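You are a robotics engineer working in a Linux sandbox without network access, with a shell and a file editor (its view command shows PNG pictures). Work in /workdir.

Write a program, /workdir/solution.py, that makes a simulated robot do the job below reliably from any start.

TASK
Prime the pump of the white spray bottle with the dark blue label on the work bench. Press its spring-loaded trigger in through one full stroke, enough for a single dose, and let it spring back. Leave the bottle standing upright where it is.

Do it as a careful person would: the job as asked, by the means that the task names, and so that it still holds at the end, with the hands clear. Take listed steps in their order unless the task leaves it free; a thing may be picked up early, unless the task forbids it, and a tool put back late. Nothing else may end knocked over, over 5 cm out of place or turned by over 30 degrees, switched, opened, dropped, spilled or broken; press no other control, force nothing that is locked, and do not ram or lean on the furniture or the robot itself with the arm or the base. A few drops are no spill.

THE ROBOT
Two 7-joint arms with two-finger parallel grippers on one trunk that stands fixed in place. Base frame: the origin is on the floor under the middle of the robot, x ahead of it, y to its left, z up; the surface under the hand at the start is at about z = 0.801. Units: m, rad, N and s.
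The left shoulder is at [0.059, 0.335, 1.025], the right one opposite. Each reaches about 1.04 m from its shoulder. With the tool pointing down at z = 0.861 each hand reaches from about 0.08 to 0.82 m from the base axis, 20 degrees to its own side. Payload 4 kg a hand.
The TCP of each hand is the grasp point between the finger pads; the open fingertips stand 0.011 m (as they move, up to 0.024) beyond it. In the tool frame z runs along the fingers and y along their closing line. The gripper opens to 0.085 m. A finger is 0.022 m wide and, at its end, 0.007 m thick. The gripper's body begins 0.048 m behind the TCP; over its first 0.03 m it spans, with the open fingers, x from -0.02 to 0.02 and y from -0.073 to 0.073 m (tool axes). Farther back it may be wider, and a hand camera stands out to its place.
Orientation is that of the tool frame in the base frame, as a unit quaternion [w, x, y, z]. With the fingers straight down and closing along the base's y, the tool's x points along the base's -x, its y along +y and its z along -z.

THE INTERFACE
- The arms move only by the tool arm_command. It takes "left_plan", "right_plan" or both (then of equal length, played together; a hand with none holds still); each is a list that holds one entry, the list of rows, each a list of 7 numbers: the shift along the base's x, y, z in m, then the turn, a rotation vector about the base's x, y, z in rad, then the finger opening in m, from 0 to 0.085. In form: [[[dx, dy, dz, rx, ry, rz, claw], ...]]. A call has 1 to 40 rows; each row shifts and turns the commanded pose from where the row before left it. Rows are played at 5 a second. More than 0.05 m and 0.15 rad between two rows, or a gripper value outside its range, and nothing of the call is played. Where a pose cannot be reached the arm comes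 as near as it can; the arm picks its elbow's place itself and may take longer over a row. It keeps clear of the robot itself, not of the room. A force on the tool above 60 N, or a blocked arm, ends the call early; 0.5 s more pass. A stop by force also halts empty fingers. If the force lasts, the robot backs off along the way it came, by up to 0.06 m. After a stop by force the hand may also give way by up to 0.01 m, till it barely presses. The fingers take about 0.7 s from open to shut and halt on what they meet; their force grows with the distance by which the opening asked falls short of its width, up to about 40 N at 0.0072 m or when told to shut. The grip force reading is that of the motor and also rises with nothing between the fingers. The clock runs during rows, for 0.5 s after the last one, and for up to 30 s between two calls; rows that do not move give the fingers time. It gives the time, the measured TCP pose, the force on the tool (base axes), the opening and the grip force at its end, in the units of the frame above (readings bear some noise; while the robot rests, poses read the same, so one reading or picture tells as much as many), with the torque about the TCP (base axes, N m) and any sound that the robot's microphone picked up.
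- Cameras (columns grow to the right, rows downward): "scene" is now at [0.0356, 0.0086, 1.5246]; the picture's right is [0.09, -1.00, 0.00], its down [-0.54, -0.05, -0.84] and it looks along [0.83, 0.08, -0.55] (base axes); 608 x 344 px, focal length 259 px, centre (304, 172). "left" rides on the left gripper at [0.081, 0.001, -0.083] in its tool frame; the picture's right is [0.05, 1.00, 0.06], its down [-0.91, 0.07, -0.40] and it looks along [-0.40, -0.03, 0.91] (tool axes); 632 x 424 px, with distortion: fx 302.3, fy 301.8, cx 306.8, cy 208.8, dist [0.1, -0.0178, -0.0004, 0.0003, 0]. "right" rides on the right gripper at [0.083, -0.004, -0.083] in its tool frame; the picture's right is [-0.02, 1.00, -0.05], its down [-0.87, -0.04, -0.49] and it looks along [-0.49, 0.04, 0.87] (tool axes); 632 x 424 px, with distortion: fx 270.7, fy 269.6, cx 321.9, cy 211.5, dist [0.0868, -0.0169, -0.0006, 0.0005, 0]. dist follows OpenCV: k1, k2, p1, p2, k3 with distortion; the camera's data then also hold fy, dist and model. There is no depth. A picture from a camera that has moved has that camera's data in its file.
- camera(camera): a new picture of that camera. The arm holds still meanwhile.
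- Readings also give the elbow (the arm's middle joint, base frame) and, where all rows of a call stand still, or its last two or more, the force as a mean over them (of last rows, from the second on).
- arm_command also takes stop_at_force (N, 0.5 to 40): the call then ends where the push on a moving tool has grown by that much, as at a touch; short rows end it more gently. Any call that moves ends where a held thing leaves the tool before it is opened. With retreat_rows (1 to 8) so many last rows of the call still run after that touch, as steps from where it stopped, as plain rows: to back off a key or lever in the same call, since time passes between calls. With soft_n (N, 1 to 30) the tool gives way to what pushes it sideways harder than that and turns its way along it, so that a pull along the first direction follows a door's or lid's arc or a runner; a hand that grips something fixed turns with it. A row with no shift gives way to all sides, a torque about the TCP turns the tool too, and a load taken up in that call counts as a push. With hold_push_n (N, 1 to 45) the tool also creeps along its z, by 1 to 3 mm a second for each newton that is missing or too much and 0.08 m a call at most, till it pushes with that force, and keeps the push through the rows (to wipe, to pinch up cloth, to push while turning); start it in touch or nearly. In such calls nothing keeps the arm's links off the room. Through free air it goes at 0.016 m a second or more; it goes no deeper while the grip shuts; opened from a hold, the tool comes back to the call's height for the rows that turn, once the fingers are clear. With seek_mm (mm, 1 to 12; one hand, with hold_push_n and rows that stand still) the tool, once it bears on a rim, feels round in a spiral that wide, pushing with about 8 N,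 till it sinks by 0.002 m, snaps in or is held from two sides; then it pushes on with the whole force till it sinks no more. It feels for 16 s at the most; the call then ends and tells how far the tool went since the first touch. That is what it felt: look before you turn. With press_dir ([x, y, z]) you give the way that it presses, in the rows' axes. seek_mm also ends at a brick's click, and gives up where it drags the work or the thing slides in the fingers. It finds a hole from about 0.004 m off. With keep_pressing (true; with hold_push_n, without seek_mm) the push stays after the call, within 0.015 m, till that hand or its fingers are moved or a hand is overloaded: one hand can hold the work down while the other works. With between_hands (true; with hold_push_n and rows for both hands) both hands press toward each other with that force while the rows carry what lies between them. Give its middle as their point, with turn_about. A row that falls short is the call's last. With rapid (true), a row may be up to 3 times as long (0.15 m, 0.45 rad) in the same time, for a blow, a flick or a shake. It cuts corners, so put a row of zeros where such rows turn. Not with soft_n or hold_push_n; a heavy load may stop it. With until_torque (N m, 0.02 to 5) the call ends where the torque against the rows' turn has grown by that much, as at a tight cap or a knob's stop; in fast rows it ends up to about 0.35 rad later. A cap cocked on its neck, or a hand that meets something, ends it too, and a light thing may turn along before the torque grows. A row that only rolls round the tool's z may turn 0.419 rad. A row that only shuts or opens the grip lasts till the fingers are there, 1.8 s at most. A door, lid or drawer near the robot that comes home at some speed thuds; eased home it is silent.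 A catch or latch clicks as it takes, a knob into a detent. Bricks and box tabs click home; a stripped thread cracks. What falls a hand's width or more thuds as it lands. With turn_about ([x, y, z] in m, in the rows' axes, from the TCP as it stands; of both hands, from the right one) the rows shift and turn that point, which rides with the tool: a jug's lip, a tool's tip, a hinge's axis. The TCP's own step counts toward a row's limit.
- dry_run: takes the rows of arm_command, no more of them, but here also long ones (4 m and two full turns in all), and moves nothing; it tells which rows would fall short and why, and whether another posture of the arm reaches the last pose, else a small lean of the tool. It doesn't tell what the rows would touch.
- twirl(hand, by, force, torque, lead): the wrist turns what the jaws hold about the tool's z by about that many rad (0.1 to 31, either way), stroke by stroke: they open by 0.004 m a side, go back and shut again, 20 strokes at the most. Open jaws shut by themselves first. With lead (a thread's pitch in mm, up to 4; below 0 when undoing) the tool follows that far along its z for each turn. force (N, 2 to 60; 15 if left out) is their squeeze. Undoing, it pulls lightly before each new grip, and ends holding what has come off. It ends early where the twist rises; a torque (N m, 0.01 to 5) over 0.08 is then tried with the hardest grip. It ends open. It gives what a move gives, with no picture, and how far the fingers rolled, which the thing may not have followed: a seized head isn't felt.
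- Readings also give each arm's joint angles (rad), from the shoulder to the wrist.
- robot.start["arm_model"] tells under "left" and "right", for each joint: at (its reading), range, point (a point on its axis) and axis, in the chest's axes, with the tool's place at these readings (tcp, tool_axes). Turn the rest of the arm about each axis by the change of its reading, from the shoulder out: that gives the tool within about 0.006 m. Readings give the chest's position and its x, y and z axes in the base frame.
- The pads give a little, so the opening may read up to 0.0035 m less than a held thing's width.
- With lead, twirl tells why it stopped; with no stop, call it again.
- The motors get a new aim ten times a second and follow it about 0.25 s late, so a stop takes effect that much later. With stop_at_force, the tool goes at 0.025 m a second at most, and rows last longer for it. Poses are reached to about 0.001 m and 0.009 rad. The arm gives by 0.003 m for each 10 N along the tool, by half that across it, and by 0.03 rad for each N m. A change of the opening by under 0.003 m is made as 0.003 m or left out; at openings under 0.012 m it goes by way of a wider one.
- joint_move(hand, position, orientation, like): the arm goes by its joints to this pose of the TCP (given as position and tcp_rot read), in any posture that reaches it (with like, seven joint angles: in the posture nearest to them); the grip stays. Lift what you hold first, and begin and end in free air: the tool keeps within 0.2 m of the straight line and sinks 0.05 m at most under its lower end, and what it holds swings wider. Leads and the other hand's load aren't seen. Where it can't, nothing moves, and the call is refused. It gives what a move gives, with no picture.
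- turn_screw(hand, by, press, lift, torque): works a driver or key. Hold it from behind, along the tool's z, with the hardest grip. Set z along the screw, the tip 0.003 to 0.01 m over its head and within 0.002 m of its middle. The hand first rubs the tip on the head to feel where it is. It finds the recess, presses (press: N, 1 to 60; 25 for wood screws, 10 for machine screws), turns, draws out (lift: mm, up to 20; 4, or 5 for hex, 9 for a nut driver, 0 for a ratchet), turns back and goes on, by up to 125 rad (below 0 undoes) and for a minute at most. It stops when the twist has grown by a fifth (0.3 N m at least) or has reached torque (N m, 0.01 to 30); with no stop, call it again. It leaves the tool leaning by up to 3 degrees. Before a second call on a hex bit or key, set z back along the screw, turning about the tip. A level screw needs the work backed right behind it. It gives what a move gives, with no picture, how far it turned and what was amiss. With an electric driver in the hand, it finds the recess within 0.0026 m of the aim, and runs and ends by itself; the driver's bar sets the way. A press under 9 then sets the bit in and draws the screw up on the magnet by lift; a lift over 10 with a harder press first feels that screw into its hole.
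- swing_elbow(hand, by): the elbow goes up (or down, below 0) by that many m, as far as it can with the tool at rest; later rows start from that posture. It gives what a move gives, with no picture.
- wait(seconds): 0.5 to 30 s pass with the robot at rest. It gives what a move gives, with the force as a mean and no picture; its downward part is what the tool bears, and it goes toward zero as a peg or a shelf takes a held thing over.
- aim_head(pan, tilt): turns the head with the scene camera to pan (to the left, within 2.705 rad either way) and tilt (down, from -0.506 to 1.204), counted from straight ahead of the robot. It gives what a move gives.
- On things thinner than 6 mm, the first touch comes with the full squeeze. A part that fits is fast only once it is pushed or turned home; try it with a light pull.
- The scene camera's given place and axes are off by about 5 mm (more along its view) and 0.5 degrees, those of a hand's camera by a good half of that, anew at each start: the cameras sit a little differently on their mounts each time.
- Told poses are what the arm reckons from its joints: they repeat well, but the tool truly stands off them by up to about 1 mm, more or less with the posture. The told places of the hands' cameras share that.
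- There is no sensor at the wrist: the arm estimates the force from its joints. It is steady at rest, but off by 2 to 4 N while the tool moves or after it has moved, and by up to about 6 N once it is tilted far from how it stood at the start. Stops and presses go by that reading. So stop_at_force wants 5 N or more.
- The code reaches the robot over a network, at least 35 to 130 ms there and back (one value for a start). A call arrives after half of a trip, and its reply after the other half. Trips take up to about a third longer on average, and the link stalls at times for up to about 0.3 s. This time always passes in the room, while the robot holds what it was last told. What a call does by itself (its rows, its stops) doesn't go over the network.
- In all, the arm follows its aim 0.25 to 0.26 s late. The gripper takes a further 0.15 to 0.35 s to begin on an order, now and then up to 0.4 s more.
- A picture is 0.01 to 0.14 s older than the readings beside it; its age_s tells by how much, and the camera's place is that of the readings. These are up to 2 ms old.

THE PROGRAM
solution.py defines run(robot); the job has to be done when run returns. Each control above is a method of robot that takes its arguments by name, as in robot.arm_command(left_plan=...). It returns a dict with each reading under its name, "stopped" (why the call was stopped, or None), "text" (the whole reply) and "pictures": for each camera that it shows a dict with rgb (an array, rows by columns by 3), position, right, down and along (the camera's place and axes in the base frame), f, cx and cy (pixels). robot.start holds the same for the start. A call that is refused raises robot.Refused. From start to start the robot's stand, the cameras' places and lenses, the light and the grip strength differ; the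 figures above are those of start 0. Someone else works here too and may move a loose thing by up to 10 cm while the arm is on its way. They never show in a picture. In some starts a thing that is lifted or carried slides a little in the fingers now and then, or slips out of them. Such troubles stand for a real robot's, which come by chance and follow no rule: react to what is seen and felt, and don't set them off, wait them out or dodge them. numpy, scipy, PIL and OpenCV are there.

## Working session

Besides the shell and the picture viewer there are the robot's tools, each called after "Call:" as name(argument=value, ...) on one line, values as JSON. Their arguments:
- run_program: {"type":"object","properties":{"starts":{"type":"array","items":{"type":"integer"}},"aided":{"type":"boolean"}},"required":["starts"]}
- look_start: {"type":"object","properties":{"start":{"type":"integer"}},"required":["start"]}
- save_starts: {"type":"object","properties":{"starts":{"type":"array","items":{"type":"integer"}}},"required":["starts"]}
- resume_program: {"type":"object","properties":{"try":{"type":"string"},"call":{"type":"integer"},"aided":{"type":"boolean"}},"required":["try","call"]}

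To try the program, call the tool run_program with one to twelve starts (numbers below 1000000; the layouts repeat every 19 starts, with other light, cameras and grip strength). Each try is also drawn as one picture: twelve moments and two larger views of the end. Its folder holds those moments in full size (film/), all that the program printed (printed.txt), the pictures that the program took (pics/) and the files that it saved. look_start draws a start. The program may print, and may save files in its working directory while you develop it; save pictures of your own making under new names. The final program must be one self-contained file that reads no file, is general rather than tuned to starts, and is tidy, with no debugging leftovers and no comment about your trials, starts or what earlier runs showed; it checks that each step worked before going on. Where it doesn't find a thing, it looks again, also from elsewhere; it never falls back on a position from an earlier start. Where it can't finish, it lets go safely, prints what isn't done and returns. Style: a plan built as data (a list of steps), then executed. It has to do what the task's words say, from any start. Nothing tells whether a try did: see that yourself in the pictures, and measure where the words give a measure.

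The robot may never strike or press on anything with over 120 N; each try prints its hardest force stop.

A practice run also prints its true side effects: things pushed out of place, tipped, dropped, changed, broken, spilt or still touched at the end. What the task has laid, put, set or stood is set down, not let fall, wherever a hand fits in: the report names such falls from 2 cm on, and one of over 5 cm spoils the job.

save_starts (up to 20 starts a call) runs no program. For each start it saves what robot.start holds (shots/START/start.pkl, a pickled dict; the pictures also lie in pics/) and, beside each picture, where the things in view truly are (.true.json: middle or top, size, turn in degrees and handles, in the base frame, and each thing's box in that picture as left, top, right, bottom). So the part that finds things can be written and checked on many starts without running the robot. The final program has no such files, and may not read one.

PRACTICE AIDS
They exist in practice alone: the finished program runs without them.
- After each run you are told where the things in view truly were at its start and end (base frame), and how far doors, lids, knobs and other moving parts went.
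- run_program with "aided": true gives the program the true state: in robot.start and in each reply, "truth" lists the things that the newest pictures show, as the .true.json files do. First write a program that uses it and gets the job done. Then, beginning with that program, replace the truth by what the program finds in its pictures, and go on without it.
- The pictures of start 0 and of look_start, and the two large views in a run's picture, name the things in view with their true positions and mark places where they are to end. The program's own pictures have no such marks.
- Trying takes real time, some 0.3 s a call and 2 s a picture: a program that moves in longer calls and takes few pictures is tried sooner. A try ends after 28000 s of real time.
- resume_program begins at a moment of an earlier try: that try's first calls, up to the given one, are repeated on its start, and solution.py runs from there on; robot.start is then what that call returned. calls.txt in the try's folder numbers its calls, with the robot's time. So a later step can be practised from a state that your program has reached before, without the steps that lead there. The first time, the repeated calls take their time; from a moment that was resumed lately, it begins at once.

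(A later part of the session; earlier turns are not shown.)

Call:
run_program(starts=[1900,3801,5702,7603,9504,11405,13306,15207,17108,19009])

```text
start 1900: the program ran to its end; ended at 46 s after 26 calls; force stops 0; side effects: none; picture: runs/026_start1900/film.png
truly, at the start (base frame, m): rechargeable cell middle [0.532, -0.526, 0.808], turned -48.0 degrees; blunt pencil middle [0.703, -0.334, 0.804], turned -126.0 degrees; card in a pouch middle [0.629, -0.479, 0.801], turned -48.0 degrees; rechargeable cell middle [0.505, -0.55, 0.808], turned -48.0 degrees; rechargeable cell middle [0.478, -0.574, 0.808], turned -48.0 degrees; blunt pencil middle [0.741, -0.331, 0.804], turned -129.0 degrees; alkaline cell middle [0.451, -0.598, 0.808], turned -48.0 degrees; blunt pencil middle [0.754, -0.364, 0.804], turned -138.0 degrees; alkaline cell middle [0.424, -0.622, 0.808], turned -48.0 degrees; cell test key middle [0.528, -0.651, 0.824], slid to -0.0 (shut 0.0, open 0.003)
truly, at the end (base frame, m): spray bottle trigger middle [0.884, -0.081, 1.012], turned to -0.0 degrees (shut 0.0, open 20.0); spray bottle middle [0.852, -0.091, 0.927], turned -162.0 degrees; expired card middle [1.064, 0.02, 0.801], turned -143.0 degrees; expired card middle [0.997, -0.09, 0.801], turned -112.0 degrees; expired card middle [0.947, -0.175, 0.801], turned -140.0 degrees; badge picture middle [0.839, -0.22, 0.801], turned -81.0 degrees; badge picture middle [0.902, -0.221, 0.801], turned -91.0 degrees; rechargeable cell middle [0.478, -0.574, 0.808], turned -48.0 degrees; alkaline cell middle [0.451, -0.598, 0.808], turned -48.0 degrees; expired card middle [1.162, 0.082, 0.801], turned -105.0 degrees; rechargeable cell middle [0.505, -0.55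, 0.808], turned -48.0 degrees; alkaline cell middle [0.424, -0.622, 0.808], turned -48.0 degrees; rechargeable cell middle [0.532, -0.526, 0.808], turned -48.0 degrees; cell test key middle [0.528, -0.651, 0.824], slid to -0.0 (shut 0.0, open 0.003); ink pad middle [0.252, -0.642, 0.807], turned -138.0 degrees
truly, parts that move: cell test key slides from 0 (shut) to 3 (open) mm: -0 at the start, -0 to -0 on the way, -0 at the end; spray bottle trigger turns from 0 (shut) to 20 (open) degrees: -0 at the start, -0 to 20 on the way, -0 at the end; shavings drawer slides from 0 (shut) to 56 (open) mm: -0 at the start, -0 to -0 on the way, -0 at the end
Done: the trigger went through one stroke and sprang back, and the bottle stands.

start 3801: the program ran to its end; ended at 45 s after 25 calls; force stops 0; side effects: none; picture: runs/026_start3801/film.png
truly, at the start (base frame, m): 
truly, at the end (base frame, m): spray bottle trigger middle [0.922, -0.03, 1.043], turned to -0.0 degrees (shut 0.0, open 20.0); spray bottle middle [0.884, -0.033, 0.949], turned -175.0 degrees; expired card middle [1.012, -0.009, 0.809], turned -173.0 degrees; expired card middle [0.971, -0.101, 0.809], turned -130.0 degrees; expired card middle [1.111, 0.045, 0.809], turned -143.0 degrees; alkaline cell middle [0.473, -0.575, 0.815], turned -47.0 degrees; alkaline cell middle [0.499, -0.55, 0.815], turned -47.0 degrees; ink pad middle [0.302, -0.6, 0.814], turned -137.0 degrees; badge picture middle [0.912, -0.166, 0.809], turned -148.0 degrees; expired card middle [1.164, 0.141, 0.809], turned -99.0 degrees; rechargeable cell middle [0.525, -0.526, 0.815], turned -47.0 degrees; rechargeable cell middle [0.552, -0.501, 0.815], turned -47.0 degrees; rechargeable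 cell middle [0.578, -0.476, 0.815], turned -47.0 degrees; badge picture middle [0.867, -0.201, 0.809], turned -132.0 degrees; cell test key middle [0.577, -0.601, 0.831], slid to -0.0 (shut 0.0, open 0.003); paid stamp middle [0.221, -0.675, 0.847], turned -137.0 degrees
truly, parts that move: cell test key slides from 0 (shut) to 3 (open) mm: -0 at the start, -0 to -0 on the way, -0 at the end; spray bottle trigger turns from 0 (shut) to 20 (open) degrees: -0 at the start, -0 to 20 on the way, -0 at the end
Done: the trigger went through one stroke and sprang back, and the bottle stands.

start 5702: the program ran to its end; ended at 46 s after 27 calls; force stops 0; side effects: none; picture: runs/026_start5702/film.png
truly, at the start (base frame, m): blunt pencil middle [0.679, -0.328, 0.799], turned -100.0 degrees; rechargeable cell middle [0.548, -0.519, 0.803], turned -46.0 degrees; card in a pouch middle [0.643, -0.468, 0.796], turned -46.0 degrees; blunt pencil middle [0.743, -0.336, 0.799], turned -134.0 degrees; rechargeable cell middle [0.522, -0.544, 0.803], turned -46.0 degrees; blunt pencil middle [0.764, -0.349, 0.799], turned -136.0 degrees; rechargeable cell middle [0.496, -0.569, 0.803], turned -46.0 degrees; alkaline cell middle [0.469, -0.594, 0.803], turned -46.0 degrees; alkaline cell middle [0.443, -0.619, 0.803], turned -46.0 degrees; badge picture middle [0.844, -0.252, 0.796], turned -144.0 degrees; card in a pouch middle [0.829, -0.374, 0.796], turned -46.0 degrees; cell test key middle [0.548, -0.644, 0.819], slid to -0.0 (shut 0.0, open 0.003); spray bottle middle [0.86, -0.074, 0.941], turned -147.0 degrees
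truly, at the end (base frame, m): spray bottle trigger middle [0.893, -0.055, 1.039], turned to -0.0 degrees (shut 0.0, open 20.0); spray bottle middle [0.859, -0.076, 0.941], turned -148.0 degrees; badge picture middle [0.863, -0.19, 0.796], turned -121.0 degrees; expired card middle [1.067, 0.016, 0.796], turned 180.0 degrees; expired card middle [1.054, -0.079, 0.796], turned -134.0 degrees; alkaline cell middle [0.469, -0.594, 0.803], turned -46.0 degrees; rechargeable cell middle [0.496, -0.569, 0.803], turned -46.0 degrees; expired card middle [1.113, 0.093, 0.796], turned -165.0 degrees; expired card middle [0.966, -0.174, 0.796], turned -133.0 degrees; alkaline cell middle [0.443, -0.619, 0.803], turned -46.0 degrees; rechargeable cell middle [0.522, -0.544, 0.803], turned -46.0 degrees; rechargeable cell middle [0.548, -0.519, 0.803], turned -46.0 degrees; badge picture middle [0.844, -0.252, 0.796], turned -144.0 degrees; ink pad middle [0.272, -0.645, 0.802], turned -136.0 degrees; cell test key middle [0.548, -0.644, 0.819], slid to -0.0 (shut 0.0, open 0.003)
truly, parts that move: cell test key slides from 0 (shut) to 3 (open) mm: -0 at the start, -0 to -0 on the way, -0 at the end; spray bottle trigger turns from 0 (shut) to 20 (open) degrees: -0 at the start, -0 to 20 on the way, -0 at the end
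Done: the trigger went through one stroke and sprang back, and the bottle stands.

start 7603: the program ran to its end; ended at 48 s after 27 calls; force stops 0; side effects: none; picture: runs/026_start7603/film.png
truly, at the start (base frame, m): spray bottle trigger middle [0.632, 0.551, 1.006], turned to -0.0 degrees (shut 0.0, open 20.0); spray bottle middle [0.617, 0.52, 0.92], turned -117.0 degrees; expired card middle [0.727, 0.548, 0.791], turned -68.0 degrees; blunt pencil middle [0.653, 0.184, 0.794], turned -72.0 degrees; badge picture middle [0.729, 0.425, 0.791], turned -78.0 degrees; rechargeable cell middle [0.684, -0.022, 0.798], turned -5.0 degrees; expired card middle [0.693, 0.71, 0.791], turned -129.0 degrees; expired card middle [0.733, 0.659, 0.791], turned -125.0 degrees; rechargeable cell middle [0.68, -0.058, 0.798], turned -5.0 degrees; badge picture middle [0.728, 0.377, 0.791], turned -132.0 degrees; rechargeable cell middle [0.677, -0.094, 0.798], turned -5.0 degrees; card in a pouch middle [0.722, 0.078, 0.791], turned -5.0 degrees; alkaline cell middle [0.674, -0.13, 0.798], turned -5.0 degrees; alkaline cell middle [0.67, -0.166, 0.798], turned -5.0 degrees; blunt pencil middle [0.711, 0.244, 0.794], turned -93.0 degrees; badge shell middle [0.801, 0.39, 0.793], turned -97.0 degrees
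truly, at the end (base frame, m): spray bottle trigger middle [0.633, 0.549, 1.006], turned to -0.0 degrees (shut 0.0, open 20.0); spray bottle middle [0.617, 0.518, 0.92], turned -117.0 degrees; expired card middle [0.693, 0.71, 0.791], turned -129.0 degrees; expired card middle [0.733, 0.659, 0.791], turned -125.0 degrees; expired card middle [0.727, 0.548, 0.791], turned -68.0 degrees; receipt pad middle [0.42, -0.486, 0.794], turned -5.0 degrees; expired card middle [0.729, 0.82, 0.791], turned -137.0 degrees; left code dial middle [0.367, -0.651, 0.824], turned to 0.0 degrees (shut 0.0, open 240.0); cash box lid middle [0.436, -0.718, 0.866], turned to -0.0 degrees (shut 0.0, open 100.0); badge picture middle [0.729, 0.425, 0.791], turned -78.0 degrees; paid stamp middle [0.548, -0.407, 0.83], turned -95.0 degrees; badge picture middle [0.728, 0.377, 0.791], turned -132.0 degrees; middle code dial middle [0.361, -0.711, 0.824], turned to 0.0 degrees (shut 0.0, open 240.0); card divider middle [0.827, 0.606, 0.791], turned -95.0 degrees
truly, parts that move: spray bottle trigger turns from 0 (shut) to 20 (open) degrees: -0 at the start, -0 to 20 on the way, -0 at the end; counting jar lid turns from 0 (shut) to 100 (open) degrees: 0 at the start, 0 to 0 on the way, 0 at the end; shavings drawer slides from 0 (shut) to 56 (open) mm: -0 at the start, -0 to -0 on the way, -0 at the end; left code dial turns from 0 (shut) to 240 (open) degrees: 0 at the start, 0 to 0 on the way, 0 at the end; cash box lid turns from 0 (shut) to 100 (open) degrees: -0 at the start, -0 to -0 on the way, -0 at the end; middle code dial turns from 0 (shut) to 240 (open) degrees: 0 at the start, 0 to 0 on the way, 0 at the end
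Done: the trigger went through one stroke and sprang back, and the bottle stands.

start 9504: the program ran to its end; ended at 47 s after 28 calls; force stops 0; side effects: none; picture: runs/026_start9504/film.png
truly, at the start (base frame, m): rechargeable cell middle [0.552, -0.406, 0.799], turned -44.0 degrees; card in a pouch middle [0.645, -0.35, 0.793], turned -44.0 degrees; rechargeable cell middle [0.527, -0.432, 0.799], turned -44.0 degrees; blunt pencil middle [0.684, -0.171, 0.796], turned -111.0 degrees; rechargeable cell middle [0.503, -0.458, 0.799], turned -44.0 degrees; alkaline cell middle [0.478, -0.484, 0.799], turned -44.0 degrees; blunt pencil middle [0.74, -0.203, 0.796], turned -137.0 degrees; blunt pencil middle [0.76, -0.225, 0.796], turned -134.0 degrees; alkaline cell middle [0.453, -0.51, 0.799], turned -44.0 degrees; cell test key middle [0.559, -0.531, 0.816], slid to -0.0 (shut 0.0, open 0.003); cell tester middle [0.587, -0.53, 0.802], turned -134.0 degrees; badge picture middle [0.795, -0.099, 0.793], turned -118.0 degrees; card in a pouch middle [0.826, -0.247, 0.793], turned -44.0 degrees; spray bottle middle [0.832, 0.045, 0.923], turned -90.0 degrees; laminator switch middle [0.878, -0.379, 0.871], slid to 0.0 (shut 0.0, open 0.024); badge picture middle [0.857, -0.14, 0.793], turned -105.0 degrees
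truly, at the end (base frame, m): spray bottle trigger middle [0.833, 0.08, 1.01], turned to -0.0 degrees (shut 0.0, open 20.0); spray bottle middle [0.832, 0.045, 0.923], turned -90.0 degrees; blunt pencil middle [0.684, -0.171, 0.796], turned -111.0 degrees; badge picture middle [0.795, -0.099, 0.793], turned -118.0 degrees; blunt pencil middle [0.74, -0.203, 0.796], turned -137.0 degrees; blunt pencil middle [0.76, -0.225, 0.796], turned -134.0 degrees; badge picture middle [0.857, -0.14, 0.793], turned -105.0 degrees; expired card middle [0.911, -0.038, 0.793], turned -117.0 degrees; alkaline cell middle [0.453, -0.51, 0.799], turned -44.0 degrees; alkaline cell middle [0.478, -0.484, 0.799], turned -44.0 degrees; card in a pouch middle [0.826, -0.247, 0.793], turned -44.0 degrees; rechargeable cell middle [0.503, -0.458, 0.799], turned -44.0 degrees; cell test key middle [0.559, -0.531, 0.816], slid to -0.0 (shut 0.0, open 0.003); rechargeable cell middle [0.527, -0.432, 0.799], turned -44.0 degrees; mobile phone middle [0.427, -0.626, 0.797], turned -128.0 degrees; rechargeable cell middle [0.552, -0.406, 0.799], turned -44.0 degrees
truly, parts that move: cell test key slides from 0 (shut) to 3 (open) mm: -0 at the start, -0 to -0 on the way, -0 at the end; laminator switch slides from 0 (shut) to 24 (open) mm: 0 at the start, 0 to 0 on the way, 0 at the end; spray bottle trigger turns from 0 (shut) to 20 (open) degrees: -0 at the start, -0 to 20 on the way, -0 at the end
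Done: the trigger went through one stroke and sprang back, and the bottle stands.

start 11405: the program ran to its end; ended at 43 s after 27 calls; force stops 0; side effects: none; picture: runs/026_start11405/film.png
truly, at the start (base frame, m): rechargeable cell middle [0.575, -0.495, 0.814], turned -49.0 degrees
truly, at the end (base frame, m): spray bottle trigger middle [0.92, -0.027, 1.019], turned to -0.0 degrees (shut 0.0, open 20.0); spray bottle middle [0.907, -0.059, 0.934], turned -112.0 degrees; blunt pencil middle [0.726, -0.248, 0.81], turned -136.0 degrees; expired card middle [0.937, -0.132, 0.807], turned -141.0 degrees; badge picture middle [0.888, -0.237, 0.807], turned -123.0 degrees; badge picture middle [0.955, -0.19, 0.807], turned -108.0 degrees; blunt pencil middle [0.778, -0.321, 0.81], turned -137.0 degrees; alkaline cell middle [0.466, -0.59, 0.814], turned -49.0 degrees; alkaline cell middle [0.493, -0.566, 0.814], turned -49.0 degrees; rechargeable cell middle [0.521, -0.542, 0.814], turned -49.0 degrees; ink pad middle [0.294, -0.608, 0.813], turned -139.0 degrees; badge shell middle [0.999, -0.196, 0.809], turned -95.0 degrees; rechargeable cell middle [0.548, -0.519, 0.814], turned -49.0 degrees; blunt pencil middle [0.798, -0.335, 0.81], turned -139.0 degrees; badge shell middle [0.924, -0.276, 0.809], turned -129.0 degrees; expired card middle [1.069, -0.095, 0.807], turned -87.0 degrees
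truly, parts that move: cell test key slides from 0 (shut) to 3 (open) mm: -0 at the start, -0 to -0 on the way, -0 at the end; spray bottle trigger turns from 0 (shut) to 20 (open) degrees: -0 at the start, -0 to 20 on the way, -0 at the end
Done: the trigger went through one stroke and sprang back, and the bottle stands.

start 13306: the program ran to its end; ended at 47 s after 27 calls; force stops 0; side effects: none; picture: runs/026_start13306/film.png
truly, at the start (base frame, m): blunt pencil middle [0.701, -0.225, 0.802], turned -111.0 degrees; rechargeable cell middle [0.587, -0.441, 0.806], turned -42.0 degrees; rechargeable cell middle [0.563, -0.467, 0.806], turned -42.0 degrees; card in a pouch middle [0.678, -0.383, 0.799], turned -42.0 degrees; rechargeable cell middle [0.539, -0.494, 0.806], turned -42.0 degrees
truly, at the end (base frame, m): spray bottle trigger middle [0.859, 0.07, 1.024], turned to -0.0 degrees (shut 0.0, open 20.0); spray bottle middle [0.866, 0.034, 0.934], turned -79.0 degrees; blunt pencil middle [0.701, -0.225, 0.802], turned -111.0 degrees; badge picture middle [0.865, -0.106, 0.799], turned -129.0 degrees; blunt pencil middle [0.768, -0.243, 0.802], turned -130.0 degrees; expired card middle [0.925, -0.047, 0.799], turned -132.0 degrees; blunt pencil middle [0.779, -0.268, 0.802], turned -129.0 degrees; badge shell middle [0.89, -0.185, 0.801], turned -91.0 degrees; badge picture middle [0.953, -0.125, 0.799], turned -89.0 degrees; expired card middle [0.982, 0.046, 0.799], turned -128.0 degrees; card in a pouch middle [0.857, -0.275, 0.799], turned -42.0 degrees; badge shell middle [0.975, -0.188, 0.801], turned -89.0 degrees; card in a pouch middle [0.678, -0.383, 0.799], turned -42.0 degrees
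truly, parts that move: spray bottle trigger turns from 0 (shut) to 20 (open) degrees: -0 at the start, -0 to 20 on the way, -0 at the end
Done: the trigger went through one stroke and sprang back, and the bottle stands.

start 15207: the program ran to its end; ended at 47 s after 28 calls; force stops 0; side effects: none; picture: runs/026_start15207/film.png
truly, at the start (base frame, m): blunt pencil middle [0.613, -0.321, 0.802], turned -131.0 degrees; blunt pencil middle [0.663, -0.359, 0.802], turned -142.0 degrees; card in a pouch middle [0.583, -0.494, 0.799], turned -50.0 degrees; rechargeable cell middle [0.484, -0.538, 0.805], turned -50.0 degrees; blunt pencil middle [0.712, -0.383, 0.802], turned -140.0 degrees; rechargeable cell middle [0.457, -0.561, 0.805], turned -50.0 degrees; rechargeable cell middle [0.429, -0.584, 0.805], turned -50.0 degrees; badge picture middle [0.787, -0.271, 0.799], turned -159.0 degrees; spray bottle middle [0.801, -0.108, 0.934], turned -178.0 degrees; card in a pouch middle [0.775, -0.412, 0.799], turned -50.0 degrees; alkaline cell middle [0.401, -0.607, 0.805], turned -50.0 degrees; badge picture middle [0.821, -0.229, 0.799], turned -162.0 degrees; alkaline cell middle [0.374, -0.63, 0.805], turned -50.0 degrees; cell test key middle [0.476, -0.663, 0.822], slid to -0.0 (shut 0.0, open 0.003); badge shell middle [0.851, -0.33, 0.8], turned -141.0 degrees
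truly, at the end (base frame, m): spray bottle trigger middle [0.835, -0.106, 1.024], turned to -0.0 degrees (shut 0.0, open 20.0); spray bottle middle [0.798, -0.107, 0.934], turned -178.0 degrees; expired card middle [0.959, -0.103, 0.799], turned -147.0 degrees; expired card middle [1.044, -0.042, 0.799], turned 174.0 degrees; expired card middle [1.111, 0.029, 0.799], turned -159.0 degrees; expired card middle [0.911, -0.204, 0.799], turned -123.0 degrees; badge picture middle [0.821, -0.229, 0.799], turned -162.0 degrees; rechargeable cell middle [0.457, -0.561, 0.805], turned -50.0 degrees; rechargeable cell middle [0.429, -0.584, 0.805], turned -50.0 degrees; rechargeable cell middle [0.484, -0.538, 0.805], turned -50.0 degrees; alkaline cell middle [0.401, -0.607, 0.805], turned -50.0 degrees; alkaline cell middle [0.374, -0.63, 0.805], turned -50.0 degrees; cell test key middle [0.476, -0.663, 0.822], slid to -0.0 (shut 0.0, open 0.003); badge picture middle [0.787, -0.271, 0.799], turned -159.0 degrees; card in a pouch middle [0.583, -0.494, 0.799], turned -50.0 degrees
truly, parts that move: cell test key slides from 0 (shut) to 3 (open) mm: -0 at the start, -0 to -0 on the way, -0 at the end; counting jar lid turns from 0 (shut) to 100 (open) degrees: 0 at the start, 0 to 0 on the way, 0 at the end; spray bottle trigger turns from 0 (shut) to 20 (open) degrees: -0 at the start, -0 to 20 on the way, -0 at the end; sharpener crank turns from 0 (shut) to 360 (open) degrees: 0 at the start, 0 to 0 on the way, 0 at the end
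Done: the trigger went through one stroke and sprang back, and the bottle stands.

start 17108: the program ran to its end; ended at 45 s after 27 calls; force stops 0; side effects: none; picture: runs/026_start17108/film.png
truly, at the start (base frame, m): blunt pencil middle [0.705, -0.278, 0.799], turned -157.0 degrees; rechargeable cell middle [0.565, -0.507, 0.803], turned -46.0 degrees; card in a pouch middle [0.66, -0.455, 0.797], turned -46.0 degrees; rechargeable cell middle [0.539, -0.532, 0.803], turned -46.0 degrees; blunt pencil middle [0.758, -0.321, 0.799], turned -134.0 degrees; rechargeable cell middle [0.514, -0.557, 0.803], turned -46.0 degrees; blunt pencil middle [0.773, -0.351, 0.799], turned -136.0 degrees; alkaline cell middle [0.488, -0.582, 0.803], turned -46.0 degrees; alkaline cell middle [0.462, -0.607, 0.803], turned -46.0 degrees; badge picture middle [0.837, -0.205, 0.796], turned -135.0 degrees; cell test key middle [0.567, -0.632, 0.819], slid to -0.0 (shut 0.0, open 0.003); card in a pouch middle [0.845, -0.358, 0.797], turned -46.0 degrees; spray bottle middle [0.854, -0.055, 0.925], turned -141.0 degrees
truly, at the end (base frame, m): spray bottle trigger middle [0.881, -0.033, 1.011], turned to -0.0 degrees (shut 0.0, open 20.0); spray bottle middle [0.854, -0.055, 0.925], turned -141.0 degrees; expired card middle [1.008, -0.017, 0.796], turned -147.0 degrees; expired card middle [0.935, -0.123, 0.796], turned -138.0 degrees; badge picture middle [0.837, -0.205, 0.796], turned -135.0 degrees; badge picture middle [0.898, -0.198, 0.796], turned -116.0 degrees; alkaline cell middle [0.488, -0.582, 0.803], turned -46.0 degrees; alkaline cell middle [0.462, -0.607, 0.803], turned -46.0 degrees; rechargeable cell middle [0.514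, -0.557, 0.803], turned -46.0 degrees; rechargeable cell middle [0.539, -0.532, 0.803], turned -46.0 degrees; expired card middle [1.095, 0.015, 0.796], turned -137.0 degrees; ink pad middle [0.291, -0.635, 0.802], turned -136.0 degrees; rechargeable cell middle [0.565, -0.507, 0.803], turned -46.0 degrees; blunt pencil middle [0.705, -0.278, 0.799], turned -157.0 degrees; cell test key middle [0.567, -0.632, 0.819], slid to -0.0 (shut 0.0, open 0.003)
truly, parts that move: cell test key slides from 0 (shut) to 3 (open) mm: -0 at the start, -0 to -0 on the way, -0 at the end; spray bottle trigger turns from 0 (shut) to 20 (open) degrees: -0 at the start, -0 to 20 on the way, -0 at the end
Done: the trigger went through one stroke and sprang back, and the bottle stands.

start 19009: the program ran to its end; ended at 45 s after 27 calls; force stops 0; side effects: none; picture: runs/026_start19009/film.png
truly, at the start (base frame, m): rechargeable cell middle [0.545, -0.41, 0.799], turned -41.0 degrees; rechargeable cell middle [0.522, -0.437, 0.799], turned -41.0 degrees; card in a pouch middle [0.636, -0.351, 0.792], turned -41.0 degrees; blunt pencil middle [0.693, -0.158, 0.795], turned -146.0 degrees; rechargeable cell middle [0.498, -0.464, 0.799], turned -41.0 degrees; blunt pencil middle [0.709, -0.205, 0.795], turned -136.0 degrees; alkaline cell middle [0.474, -0.491, 0.799], turned -41.0 degrees; blunt pencil middle [0.746, -0.221, 0.795], turned -131.0 degrees; alkaline cell middle [0.45, -0.518, 0.799], turned -41.0 degrees; spray bottle middle [0.811, 0.069, 0.935], turned -134.0 degrees
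truly, at the end (base frame, m): spray bottle trigger middle [0.837, 0.095, 1.03], turned to -0.0 degrees (shut 0.0, open 20.0); spray bottle middle [0.81, 0.067, 0.935], turned -134.0 degrees; expired card middle [0.884, 0.009, 0.792], turned -114.0 degrees; expired card middle [0.968, 0.076, 0.792], turned -128.0 degrees; alkaline cell middle [0.45, -0.518, 0.799], turned -41.0 degrees; alkaline cell middle [0.474, -0.491, 0.799], turned -41.0 degrees; rechargeable cell middle [0.498, -0.464, 0.799], turned -41.0 degrees; expired card middle [1.013, 0.174, 0.792], turned -135.0 degrees; ink pad middle [0.282, -0.559, 0.798], turned -131.0 degrees; badge picture middle [0.866, -0.069, 0.792], turned -101.0 degrees; cell test key middle [0.556, -0.534, 0.815], slid to -0.0 (shut 0.0, open 0.003); rechargeable cell middle [0.522, -0.437, 0.799], turned -41.0 degrees; badge picture middle [0.826, -0.099, 0.792], turned -165.0 degrees; mobile phone middle [0.428, -0.634, 0.796], turned -125.0 degrees; rechargeable cell middle [0.545, -0.41, 0.799], turned -41.0 degrees; blunt pencil middle [0.693, -0.158, 0.795], turned -146.0 degrees
truly, parts that move: cell test key slides from 0 (shut) to 3 (open) mm: -0 at the start, -0 to -0 on the way, -0 at the end; spray bottle trigger turns from 0 (shut) to 20 (open) degrees: -0 at the start, -0 to 20 on the way, -0 at the end
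Done: the trigger went through one stroke and sprang back, and the bottle stands.
```

Call:
run_program(starts=[20910,22811,24712,26613,28514,30415,32316,34217,36118,38001])

```text
start 20910: the program ran to its end; ended at 45 s after 25 calls; force stops 0; side effects: none; picture: runs/027_start20910/film.png
truly, at the start (base frame, m): blunt pencil middle [0.629, -0.263, 0.807], turned -96.0 degrees; card in a pouch middle [0.599, -0.412, 0.804], turned -45.0 degrees; rechargeable cell middle [0.505, -0.465, 0.81], turned -45.0 degrees; blunt pencil middle [0.696, -0.277, 0.807], turned -133.0 degrees; rechargeable cell middle [0.48, -0.49, 0.81], turned -45.0 degrees; blunt pencil middle [0.722, -0.299, 0.807], turned -135.0 degrees; rechargeable cell middle [0.454, -0.516, 0.81], turned -45.0 degrees; alkaline cell middle [0.429, -0.541, 0.81], turned -45.0 degrees; card in a pouch middle [0.783, -0.313, 0.804], turned -45.0 degrees; alkaline cell middle [0.403, -0.567, 0.81], turned -45.0 degrees; cell test key middle [0.509, -0.59, 0.827], slid to -0.0 (shut 0.0, open 0.003); cell tester middle [0.537, -0.59, 0.813], turned -135.0 degrees; badge picture middle [0.805, -0.186, 0.804], turned -115.0 degrees; spray bottle middle [0.803, -0.015, 0.929], turned -162.0 degrees; laminator switch middle [0.832, -0.447, 0.882], slid to 0.0 (shut 0.0, open 0.024)
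truly, at the end (base frame, m): spray bottle trigger middle [0.831, -0.006, 1.013], turned to -0.0 degrees (shut 0.0, open 20.0); spray bottle middle [0.798, -0.016, 0.929], turned -163.0 degrees; expired card middle [0.929, 0.01, 0.804], turned -152.0 degrees; expired card middle [1.01, 0.083, 0.804], turned -160.0 degrees; expired card middle [0.887, -0.078, 0.804], turned -128.0 degrees; expired card middle [1.067, 0.178, 0.804], turned -156.0 degrees; badge picture middle [0.831, -0.123, 0.804], turned -91.0 degrees; alkaline cell middle [0.429, -0.541, 0.81], turned -45.0 degrees; rechargeable cell middle [0.454, -0.516, 0.81], turned -45.0 degrees; alkaline cell middle [0.403, -0.567, 0.81], turned -45.0 degrees; rechargeable cell middle [0.48, -0.49, 0.81], turned -45.0 degrees; rechargeable cell middle [0.505, -0.465, 0.81], turned -45.0 degrees; cell test key middle [0.509, -0.59, 0.827], slid to -0.0 (shut 0.0, open 0.003); cell tester middle [0.537, -0.59, 0.813], turned -135.0 degrees; badge picture middle [0.805, -0.186, 0.804], turned -115.0 degrees; ink pad middle [0.233, -0.597, 0.809], turned -135.0 degrees
truly, parts that move: cell test key slides from 0 (shut) to 3 (open) mm: -0 at the start, -0 to -0 on the way, -0 at the end; laminator switch slides from 0 (shut) to 24 (open) mm: 0 at the start, 0 to 0 on the way, 0 at the end; counting jar lid turns from 0 (shut) to 100 (open) degrees: 0 at the start, 0 to 0 on the way, 0 at the end; spray bottle trigger turns from 0 (shut) to 20 (open) degrees: -0 at the start, -0 to 20 on the way, -0 at the end
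Done: the trigger went through one stroke and sprang back, and the bottle stands.

start 22811: the program ran to its end; ended at 50 s after 27 calls; force stops 0; side effects: none; picture: runs/027_start22811/film.png
truly, at the start (base frame, m): rechargeable cell middle [0.617, -0.417, 0.815], turned -38.0 degrees; rechargeable cell middle [0.595, -0.445, 0.815], turned -38.0 degrees; rechargeable cell middle [0.573, -0.474, 0.815], turned -38.0 degrees; card in a pouch middle [0.704, -0.353, 0.809], turned -38.0 degrees; blunt pencil middle [0.756, -0.128, 0.812], turned -144.0 degrees; spray bottle middle [0.844, 0.066, 0.937], turned -150.0 degrees; blunt pencil middle [0.767, -0.195, 0.812], turned -143.0 degrees
truly, at the end (base frame, m): spray bottle trigger middle [0.875, 0.083, 1.023], turned to -0.0 degrees (shut 0.0, open 20.0); spray bottle middle [0.845, 0.066, 0.937], turned -151.0 degrees; expired card middle [0.984, 0.14, 0.809], turned -70.0 degrees; expired card middle [0.953, 0.044, 0.809], turned -80.0 degrees; badge picture middle [0.88, -0.046, 0.809], turned -139.0 degrees; expired card middle [1.067, 0.156, 0.809], turned -120.0 degrees; ink pad middle [0.362, -0.58, 0.814], turned -128.0 degrees; alkaline cell middle [0.528, -0.53, 0.815], turned -38.0 degrees; paid stamp middle [0.294, -0.667, 0.847], turned -128.0 degrees; alkaline cell middle [0.551, -0.502, 0.815], turned -38.0 degrees; rechargeable cell middle [0.573, -0.474, 0.815], turned -38.0 degrees; badge picture middle [0.857, -0.103, 0.809], turned -139.0 degrees; expired card middle [1.13, 0.239, 0.809], turned -134.0 degrees; blunt pencil middle [0.756, -0.128, 0.812], turned -144.0 degrees; rechargeable cell middle [0.595, -0.445, 0.815], turned -38.0 degrees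; mobile phone middle [0.513, -0.648, 0.813], turned -122.0 degrees
truly, parts that move: spray bottle trigger turns from 0 (shut) to 20 (open) degrees: -0 at the start, -0 to 20 on the way, -0 at the end
Done: the trigger went through one stroke and sprang back, and the bottle stands.

start 24712: the program ran to its end; ended at 47 s after 26 calls; force stops 0; side effects: none; picture: runs/027_start24712/film.png
truly, at the start (base frame, m): blunt pencil middle [0.715, -0.15, 0.797], turned -127.0 degrees; rechargeable cell middle [0.589, -0.416, 0.8], turned -39.0 degrees; rechargeable cell middle [0.567, -0.444, 0.8], turned -39.0 degrees; card in a pouch middle [0.677, -0.354, 0.794], turned -39.0 degrees; blunt pencil middle [0.75, -0.183, 0.797], turned -137.0 degrees; rechargeable cell middle [0.544, -0.472, 0.8], turned -39.0 degrees
truly, at the end (base frame, m): spray bottle trigger middle [0.88, 0.085, 1.037], turned to -0.0 degrees (shut 0.0, open 20.0); spray bottle middle [0.841, 0.075, 0.939], turned -165.0 degrees; expired card middle [0.976, 0.108, 0.794], turned -130.0 degrees; expired card middle [1.036, 0.174, 0.794], turned -121.0 degrees; expired card middle [1.103, 0.276, 0.794], turned -87.0 degrees; expired card middle [0.956, -0.007, 0.794], turned -137.0 degrees; ink pad middle [0.332, -0.576, 0.799], turned -129.0 degrees; jar zero key middle [1.194, 0.309, 0.909], slid to -0.0 (shut 0.0, open 0.003); alkaline cell middle [0.499, -0.528, 0.8], turned -39.0 degrees; alkaline cell middle [0.521, -0.5, 0.8], turned -39.0 degrees; badge picture middle [0.894, -0.062, 0.794], turned -177.0 degrees; rechargeable cell middle [0.544, -0.472, 0.8], turned -39.0 degrees; paid stamp middle [0.263, -0.661, 0.832], turned -129.0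 degrees; rechargeable cell middle [0.567, -0.444, 0.8], turned -39.0 degrees; mobile phone middle [0.482, -0.646, 0.797], turned -123.0 degrees; cell test key middle [0.606, -0.54, 0.816], slid to -0.0 (shut 0.0, open 0.003)
truly, parts that move: cell test key slides from 0 (shut) to 3 (open) mm: -0 at the start, -0 to -0 on the way, -0 at the end; spray bottle trigger turns from 0 (shut) to 20 (open) degrees: -0 at the start, -0 to 20 on the way, -0 at the end; counting jar lid turns from 0 (shut) to 100 (open) degrees: 0 at the start, 0 to 0 on the way, 0 at the end; jar zero key slides from 0 (shut) to 3 (open) mm: -0 at the start, -0 to -0 on the way, -0 at the end
Done: the trigger went through one stroke and sprang back, and the bottle stands.

start 26613: the program ran to its end; ended at 45 s after 27 calls; force stops 0; side effects: none; picture: runs/027_start26613/film.png
truly, at the start (base frame, m): spray bottle trigger middle [0.821, 0.11, 1.031], turned to -0.0 degrees (shut 0.0, open 20.0); blunt pencil middle [0.699, -0.15, 0.81], turned -134.0 degrees; blunt pencil middle [0.706, -0.198, 0.81], turned -141.0 degrees; rechargeable cell middle [0.567, -0.407, 0.813], turned -40.0 degrees; card in a pouch middle [0.656, -0.345, 0.807], turned -40.0 degrees; rechargeable cell middle [0.544, -0.435, 0.813], turned -40.0 degrees; blunt pencil middle [0.762, -0.213, 0.81], turned -130.0 degrees
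truly, at the end (base frame, m): spray bottle trigger middle [0.821, 0.109, 1.031], turned to -0.0 degrees (shut 0.0, open 20.0); spray bottle middle [0.823, 0.072, 0.941], turned -87.0 degrees; blunt pencil middle [0.699, -0.15, 0.81], turned -134.0 degrees; badge picture middle [0.85, -0.055, 0.807], turned -162.0 degrees; blunt pencil middle [0.706, -0.198, 0.81], turned -141.0 degrees; expired card middle [0.905, 0.023, 0.807], turned -114.0 degrees; blunt pencil middle [0.762, -0.213, 0.81], turned -130.0 degrees; badge picture middle [0.888, -0.091, 0.807], turned -107.0 degrees; alkaline cell middle [0.475, -0.518, 0.813], turned -40.0 degrees; ink pad middle [0.308, -0.563, 0.812], turned -130.0 degrees; alkaline cell middle [0.498, -0.49, 0.813], turned -40.0 degrees; rechargeable cell middle [0.521, -0.462, 0.813], turned -40.0 degrees; rechargeable cell middle [0.544, -0.435, 0.813], turned -40.0 degrees; cell test key middle [0.582, -0.531, 0.83], slid to -0.0 (shut 0.0, open 0.003); mobile phone middle [0.457, -0.635, 0.811], turned -124.0 degrees; expired card middle [0.976, 0.091, 0.807], turned -127.0 degrees
truly, parts that move: spray bottle trigger turns from 0 (shut) to 20 (open) degrees: -0 at the start, -0 to 20 on the way, -0 at the end; cell test key slides from 0 (shut) to 3 (open) mm: -0 at the start, -0 to -0 on the way, -0 at the end
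Done: the trigger went through one stroke and sprang back, and the bottle stands.

start 28514: the program ran to its end; ended at 41 s after 27 calls; force stops 0; side effects: none; picture: runs/027_start28514/film.png
truly, at the start (base frame, m): blunt pencil middle [0.7, -0.223, 0.795], turned -144.0 degrees; rechargeable cell middle [0.596, -0.42, 0.799], turned -43.0 degrees; card in a pouch middle [0.687, -0.363, 0.792], turned -43.0 degrees; rechargeable cell middle [0.571, -0.446, 0.799], turned -43.0 degrees; blunt pencil middle [0.765, -0.235, 0.795], turned -135.0 degrees; rechargeable cell middle [0.547, -0.473, 0.799], turned -43.0 degrees; alkaline cell middle [0.522, -0.499, 0.799], turned -43.0 degrees; blunt pencil middle [0.8, -0.236, 0.795], turned -133.0 degrees; alkaline cell middle [0.498, -0.525, 0.799], turned -43.0 degrees; cell test key middle [0.604, -0.544, 0.815], slid to -0.0 (shut 0.0, open 0.003); spray bottle middle [0.872, 0.051, 0.921], turned -172.0 degrees; cell tester middle [0.632, -0.543, 0.802], turned -133.0 degrees
truly, at the end (base frame, m): spray bottle trigger middle [0.909, 0.057, 1.008], turned to -0.0 degrees (shut 0.0, open 20.0); spray bottle middle [0.874, 0.052, 0.921], turned -171.0 degrees; expired card middle [1.039, 0.146, 0.792], turned 175.0 degrees; expired card middle [1.005, 0.067, 0.792], turned -94.0 degrees; expired card middle [1.13, 0.234, 0.792], turned 178.0 degrees; expired card middle [0.935, -0.038, 0.792], turned -120.0 degrees; ink pad middle [0.329, -0.563, 0.798], turned -133.0 degrees; alkaline cell middle [0.498, -0.525, 0.799], turned -43.0 degrees; badge picture middle [0.892, -0.103, 0.792], turned -133.0 degrees; alkaline cell middle [0.522, -0.499, 0.799], turned -43.0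 degrees; paid stamp middle [0.254, -0.643, 0.831], turned -133.0 degrees; rechargeable cell middle [0.547, -0.473, 0.799], turned -43.0 degrees; card divider middle [1.064, -0.043, 0.792], turned -131.0 degrees; mobile phone middle [0.473, -0.642, 0.796], turned -127.0 degrees; jar zero key middle [1.245, 0.265, 0.908], slid to -0.0 (shut 0.0, open 0.003); rechargeable cell middle [0.571, -0.446, 0.799], turned -43.0 degrees
truly, parts that move: cell test key slides from 0 (shut) to 3 (open) mm: -0 at the start, -0 to -0 on the way, -0 at the end; spray bottle trigger turns from 0 (shut) to 20 (open) degrees: -0 at the start, -0 to 20 on the way, -0 at the end; jar zero key slides from 0 (shut) to 3 (open) mm: -0 at the start, -0 to -0 on the way, -0 at the end
Done: the trigger went through one stroke and sprang back, and the bottle stands.

start 30415: the program ran to its end; ended at 51 s after 29 calls; force stops 0; side effects: none; picture: runs/027_start30415/film.png
truly, at the start (base frame, m): blunt pencil middle [0.686, -0.374, 0.801], turned -143.0 degrees; rechargeable cell middle [0.553, -0.534, 0.804], turned -49.0 degrees; rechargeable cell middle [0.526, -0.558, 0.804], turned -49.0 degrees; card in a pouch middle [0.65, -0.488, 0.798], turned -49.0 degrees; rechargeable cell middle [0.499, -0.582, 0.804], turned -49.0 degrees; blunt pencil middle [0.756, -0.36, 0.801], turned -137.0 degrees; alkaline cell middle [0.472, -0.605, 0.804], turned -49.0 degrees; blunt pencil middle [0.776, -0.374, 0.801], turned -139.0 degrees; cell test key middle [0.548, -0.659, 0.821], slid to -0.0 (shut 0.0, open 0.003)
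truly, at the end (base frame, m): spray bottle trigger middle [0.9, -0.105, 1.027], turned to -0.0 degrees (shut 0.0, open 20.0); blunt pencil middle [0.756, -0.36, 0.801], turned -137.0 degrees; blunt pencil middle [0.776, -0.374, 0.801], turned -139.0 degrees; badge picture middle [0.866, -0.283, 0.798], turned -162.0 degrees; badge shell middle [0.896, -0.332, 0.799], turned -84.0 degrees; card in a pouch middle [0.84, -0.402, 0.798], turned -49.0 degrees; badge picture middle [0.87, -0.234, 0.798], turned -154.0 degrees; blunt pencil middle [0.686, -0.374, 0.801], turned -143.0 degrees; spray bottle middle [0.863, -0.099, 0.935], turned 170.0 degrees; expired card middle [0.936, -0.198, 0.798], turned -101.0 degrees; badge shell middle [0.998, -0.257, 0.799], turned -90.0 degrees; card in a pouch middle [0.65, -0.488, 0.798], turned -49.0 degrees; laminator middle [0.888, -0.555, 0.833], turned 131.0 degrees; sharpener crank middle [1.092, -0.364, 0.87], turned to 0.0 degrees (shut 0.0, open 360.0); rear laminator roller middle [0.862, -0.578, 0.827], turned to -0.0 degrees (shut 0.0, open 360.0); expired card middle [1.014, -0.087, 0.798], turned -140.0 degrees
truly, parts that move: cell test key slides from 0 (shut) to 3 (open) mm: -0 at the start, -0 to -0 on the way, -0 at the end; laminator switch slides from 0 (shut) to 24 (open) mm: 0 at the start, 0 to 0 on the way, 0 at the end; bench window handle turns from 0 (shut) to 180 (open) degrees: 0 at the start, 0 to 0 on the way, 0 at the end; sharpener crank turns from 0 (shut) to 360 (open) degrees: 0 at the start, 0 to 0 on the way, 0 at the end; spray bottle trigger turns from 0 (shut) to 20 (open) degrees: -0 at the start, -0 to 20 on the way, -0 at the end; shavings drawer slides from 0 (shut) to 56 (open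) mm: -0 at the start, -0 to -0 on the way, -0 at the end; rear laminator roller turns from 0 (shut) to 360 (open) degrees: -0 at the start, -0 to -0 on the way, -0 at the end
Done: the trigger went through one stroke and sprang back, and the bottle stands.

start 32316: the program ran to its end; ended at 47 s after 27 calls; force stops 0; side effects: none; picture: runs/027_start32316/film.png
truly, at the start (base frame, m): blunt pencil middle [0.69, -0.202, 0.8], turned -146.0 degrees; blunt pencil middle [0.736, -0.224, 0.8], turned -128.0 degrees; rechargeable cell middle [0.561, -0.427, 0.804], turned -40.0 degrees; card in a pouch middle [0.65, -0.366, 0.797], turned -40.0 degrees; spray bottle middle [0.824, 0.047, 0.922], turned -140.0 degrees; blunt pencil middle [0.752, -0.248, 0.8], turned -128.0 degrees; rechargeable cell middle [0.538, -0.455, 0.804], turned -40.0 degrees
truly, at the end (base frame, m): spray bottle trigger middle [0.849, 0.068, 1.005], turned to -0.0 degrees (shut 0.0, open 20.0); spray bottle middle [0.823, 0.046, 0.922], turned -140.0 degrees; expired card middle [1.008, 0.188, 0.797], turned -105.0 degrees; badge picture middle [0.81, -0.088, 0.797], turned -132.0 degrees; expired card middle [0.92, -0.035, 0.797], turned -86.0 degrees; expired card middle [1.0, 0.054, 0.797], turned -103.0 degrees; alkaline cell middle [0.468, -0.537, 0.804], turned -40.0 degrees; alkaline cell middle [0.491, -0.509, 0.804], turned -40.0 degrees; ink pad middle [0.3, -0.581, 0.803], turned -130.0 degrees; rechargeable cell middle [0.515, -0.482, 0.804], turned -40.0 degrees; rechargeable cell middle [0.538, -0.455, 0.804], turned -40.0 degrees; cell test key middle [0.575, -0.551, 0.82], slid to -0.0 (shut 0.0, open 0.003); rechargeable cell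 middle [0.561, -0.427, 0.804], turned -40.0 degrees; mobile phone middle [0.448, -0.654, 0.801], turned -124.0 degrees; expired card middle [1.092, 0.214, 0.797], turned -123.0 degrees; paid stamp middle [0.229, -0.665, 0.836], turned -130.0 degrees
truly, parts that move: cell test key slides from 0 (shut) to 3 (open) mm: -0 at the start, -0 to -0 on the way, -0 at the end; spray bottle trigger turns from 0 (shut) to 20 (open) degrees: -0 at the start, -0 to 20 on the way, -0 at the end
Done: the trigger went through one stroke and sprang back, and the bottle stands.

start 34217: the program ran to its end; ended at 47 s after 27 calls; force stops 0; side effects: none; picture: runs/027_start34217/film.png
truly, at the start (base frame, m): spray bottle trigger middle [0.899, 0.057, 1.035], turned to -0.0 degrees (shut 0.0, open 20.0); spray bottle middle [0.869, 0.032, 0.939], turned -140.0 degrees
truly, at the end (base frame, m): spray bottle trigger middle [0.897, 0.056, 1.035], turned to -0.0 degrees (shut 0.0, open 20.0); spray bottle middle [0.868, 0.031, 0.939], turned -140.0 degrees; expired card middle [1.029, 0.056, 0.797], turned -92.0 degrees; ink pad middle [0.329, -0.566, 0.802], turned -134.0 degrees; badge picture middle [0.91, -0.098, 0.797], turned -82.0 degrees; alkaline cell middle [0.499, -0.533, 0.803], turned -44.0 degrees; alkaline cell middle [0.524, -0.507, 0.803], turned -44.0 degrees; expired card middle [1.09, 0.133, 0.797], turned -113.0 degrees; badge picture middle [0.876, -0.136, 0.797], turned -131.0 degrees; paid stamp middle [0.253, -0.645, 0.835], turned -134.0 degrees; rechargeable cell middle [0.549, -0.481, 0.803], turned -44.0 degrees; expired card middle [0.979, -0.077, 0.797], turned -93.0 degrees; blunt pencil middle [0.77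, -0.17, 0.8], turned -167.0 degrees; rechargeable cell middle [0.574, -0.455, 0.803], turned -44.0 degrees; mobile phone middle [0.472, -0.648, 0.801], turned -128.0 degrees; cell test key middle [0.605, -0.554, 0.82], slid to -0.0 (shut 0.0, open 0.003)
truly, parts that move: spray bottle trigger turns from 0 (shut) to 20 (open) degrees: -0 at the start, -0 to 20 on the way, -0 at the end; cell test key slides from 0 (shut) to 3 (open) mm: -0 at the start, -0 to -0 on the way, -0 at the end
Done: the trigger went through one stroke and sprang back, and the bottle stands.

start 36118: the program ran to its end; ended at 48 s after 28 calls; force stops 0; side effects: none; picture: runs/027_start36118/film.png
truly, at the start (base frame, m): blunt pencil middle [0.684, -0.289, 0.797], turned -122.0 degrees; blunt pencil middle [0.711, -0.321, 0.797], turned -122.0 degrees; rechargeable cell middle [0.55, -0.528, 0.801], turned -48.0 degrees; card in a pouch middle [0.647, -0.48, 0.794], turned -48.0 degrees; rechargeable cell middle [0.524, -0.552, 0.801], turned -48.0 degrees; rechargeable cell middle [0.497, -0.575, 0.801], turned -48.0 degrees; blunt pencil middle [0.763, -0.384, 0.797], turned -121.0 degrees; alkaline cell middle [0.47, -0.599, 0.801], turned -48.0 degrees
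truly, at the end (base frame, m): spray bottle trigger middle [0.876, -0.054, 1.008], turned to -0.0 degrees (shut 0.0, open 20.0); spray bottle middle [0.875, -0.088, 0.922], turned -92.0 degrees; blunt pencil middle [0.684, -0.289, 0.797], turned -122.0 degrees; blunt pencil middle [0.711, -0.321, 0.797], turned -122.0 degrees; badge picture middle [0.892, -0.187, 0.794], turned -163.0 degrees; badge picture middle [0.851, -0.251, 0.794], turned -126.0 degrees; badge shell middle [0.908, -0.258, 0.796], turned -178.0 degrees; blunt pencil middle [0.763, -0.384, 0.797], turned -121.0 degrees; expired card middle [0.963, -0.18, 0.794], turned -113.0 degrees; expired card middle [0.994, -0.065, 0.794], turned -117.0 degrees; card in a pouch middle [0.837, -0.392, 0.794], turned -48.0 degrees
truly, parts that move: spray bottle trigger turns from 0 (shut) to 20 (open) degrees: -0 at the start, -0 to 20 on the way, -0 at the end
Done: the trigger went through one stroke and sprang back, and the bottle stands.

start 38001: the program ran to its end; ended at 51 s after 28 calls; force stops 0; side effects: none; picture: runs/027_start38001/film.png
truly, at the start (base frame, m): 
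truly, at the end (base frame, m): spray bottle trigger middle [0.926, -0.029, 1.043], turned to -0.0 degrees (shut 0.0, open 20.0); spray bottle middle [0.888, -0.032, 0.949], turned -175.0 degrees; expired card middle [1.012, -0.009, 0.809], turned -173.0 degrees; expired card middle [0.971, -0.101, 0.809], turned -130.0 degrees; expired card middle [1.111, 0.045, 0.809], turned -143.0 degrees; alkaline cell middle [0.473, -0.575, 0.815], turned -47.0 degrees; alkaline cell middle [0.499, -0.55, 0.815], turned -47.0 degrees; badge picture middle [0.912, -0.166, 0.809], turned -148.0 degrees; ink pad middle [0.302, -0.6, 0.814], turned -137.0 degrees; rechargeable cell middle [0.525, -0.526, 0.815], turned -47.0 degrees; expired card middle [1.164, 0.141, 0.809], turned -99.0 degrees; rechargeable cell middle [0.552, -0.501, 0.815], turned -47.0 degrees; badge picture middle [0.867, -0.201, 0.809], turned -132.0 degrees; rechargeable cell middle [0.578, -0.476, 0.815], turned -47.0 degrees; cell test key middle [0.577, -0.601, 0.831], slid to -0.0 (shut 0.0, open 0.003); mobile phone middle [0.44, -0.689, 0.812], turned -131.0 degrees
truly, parts that move: cell test key slides from 0 (shut) to 3 (open) mm: -0 at the start, -0 to -0 on the way, -0 at the end; spray bottle trigger turns from 0 (shut) to 20 (open) degrees: -0 at the start, -0 to 20 on the way, -0 at the end
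Done: the trigger went through one stroke and sprang back, and the bottle stands.
```

```bash
cd /workdir && cat runs/02[67]_*/printed.txt | sort | uniq -c; cmp solution.py runs/026_start1900/solution.py && echo same; python3 - <<'EOF'
import glob
from PIL import Image, ImageDraw
ds=sorted(glob.glob('runs/02[67]_start*'),key=lambda d:int(d.split('start')[1]))
o=Image.new('RGB',(5*300,4*200))
for i,d in enumerate(ds):
    m=Image.open(sorted(glob.glob(d+'/pics/*.png'))[-1]).convert('RGB').resize((300,200)); ImageDraw.Draw(m).text((3,3),d.split('start')[1],fill=(255,255,0)); o.paste(m,(i%5*300,i//5*200))
o.save('v/b.png')
EOF
```

```text
     20 Done: the trigger went through one stroke and sprang back, and the bottle stands.
same
```

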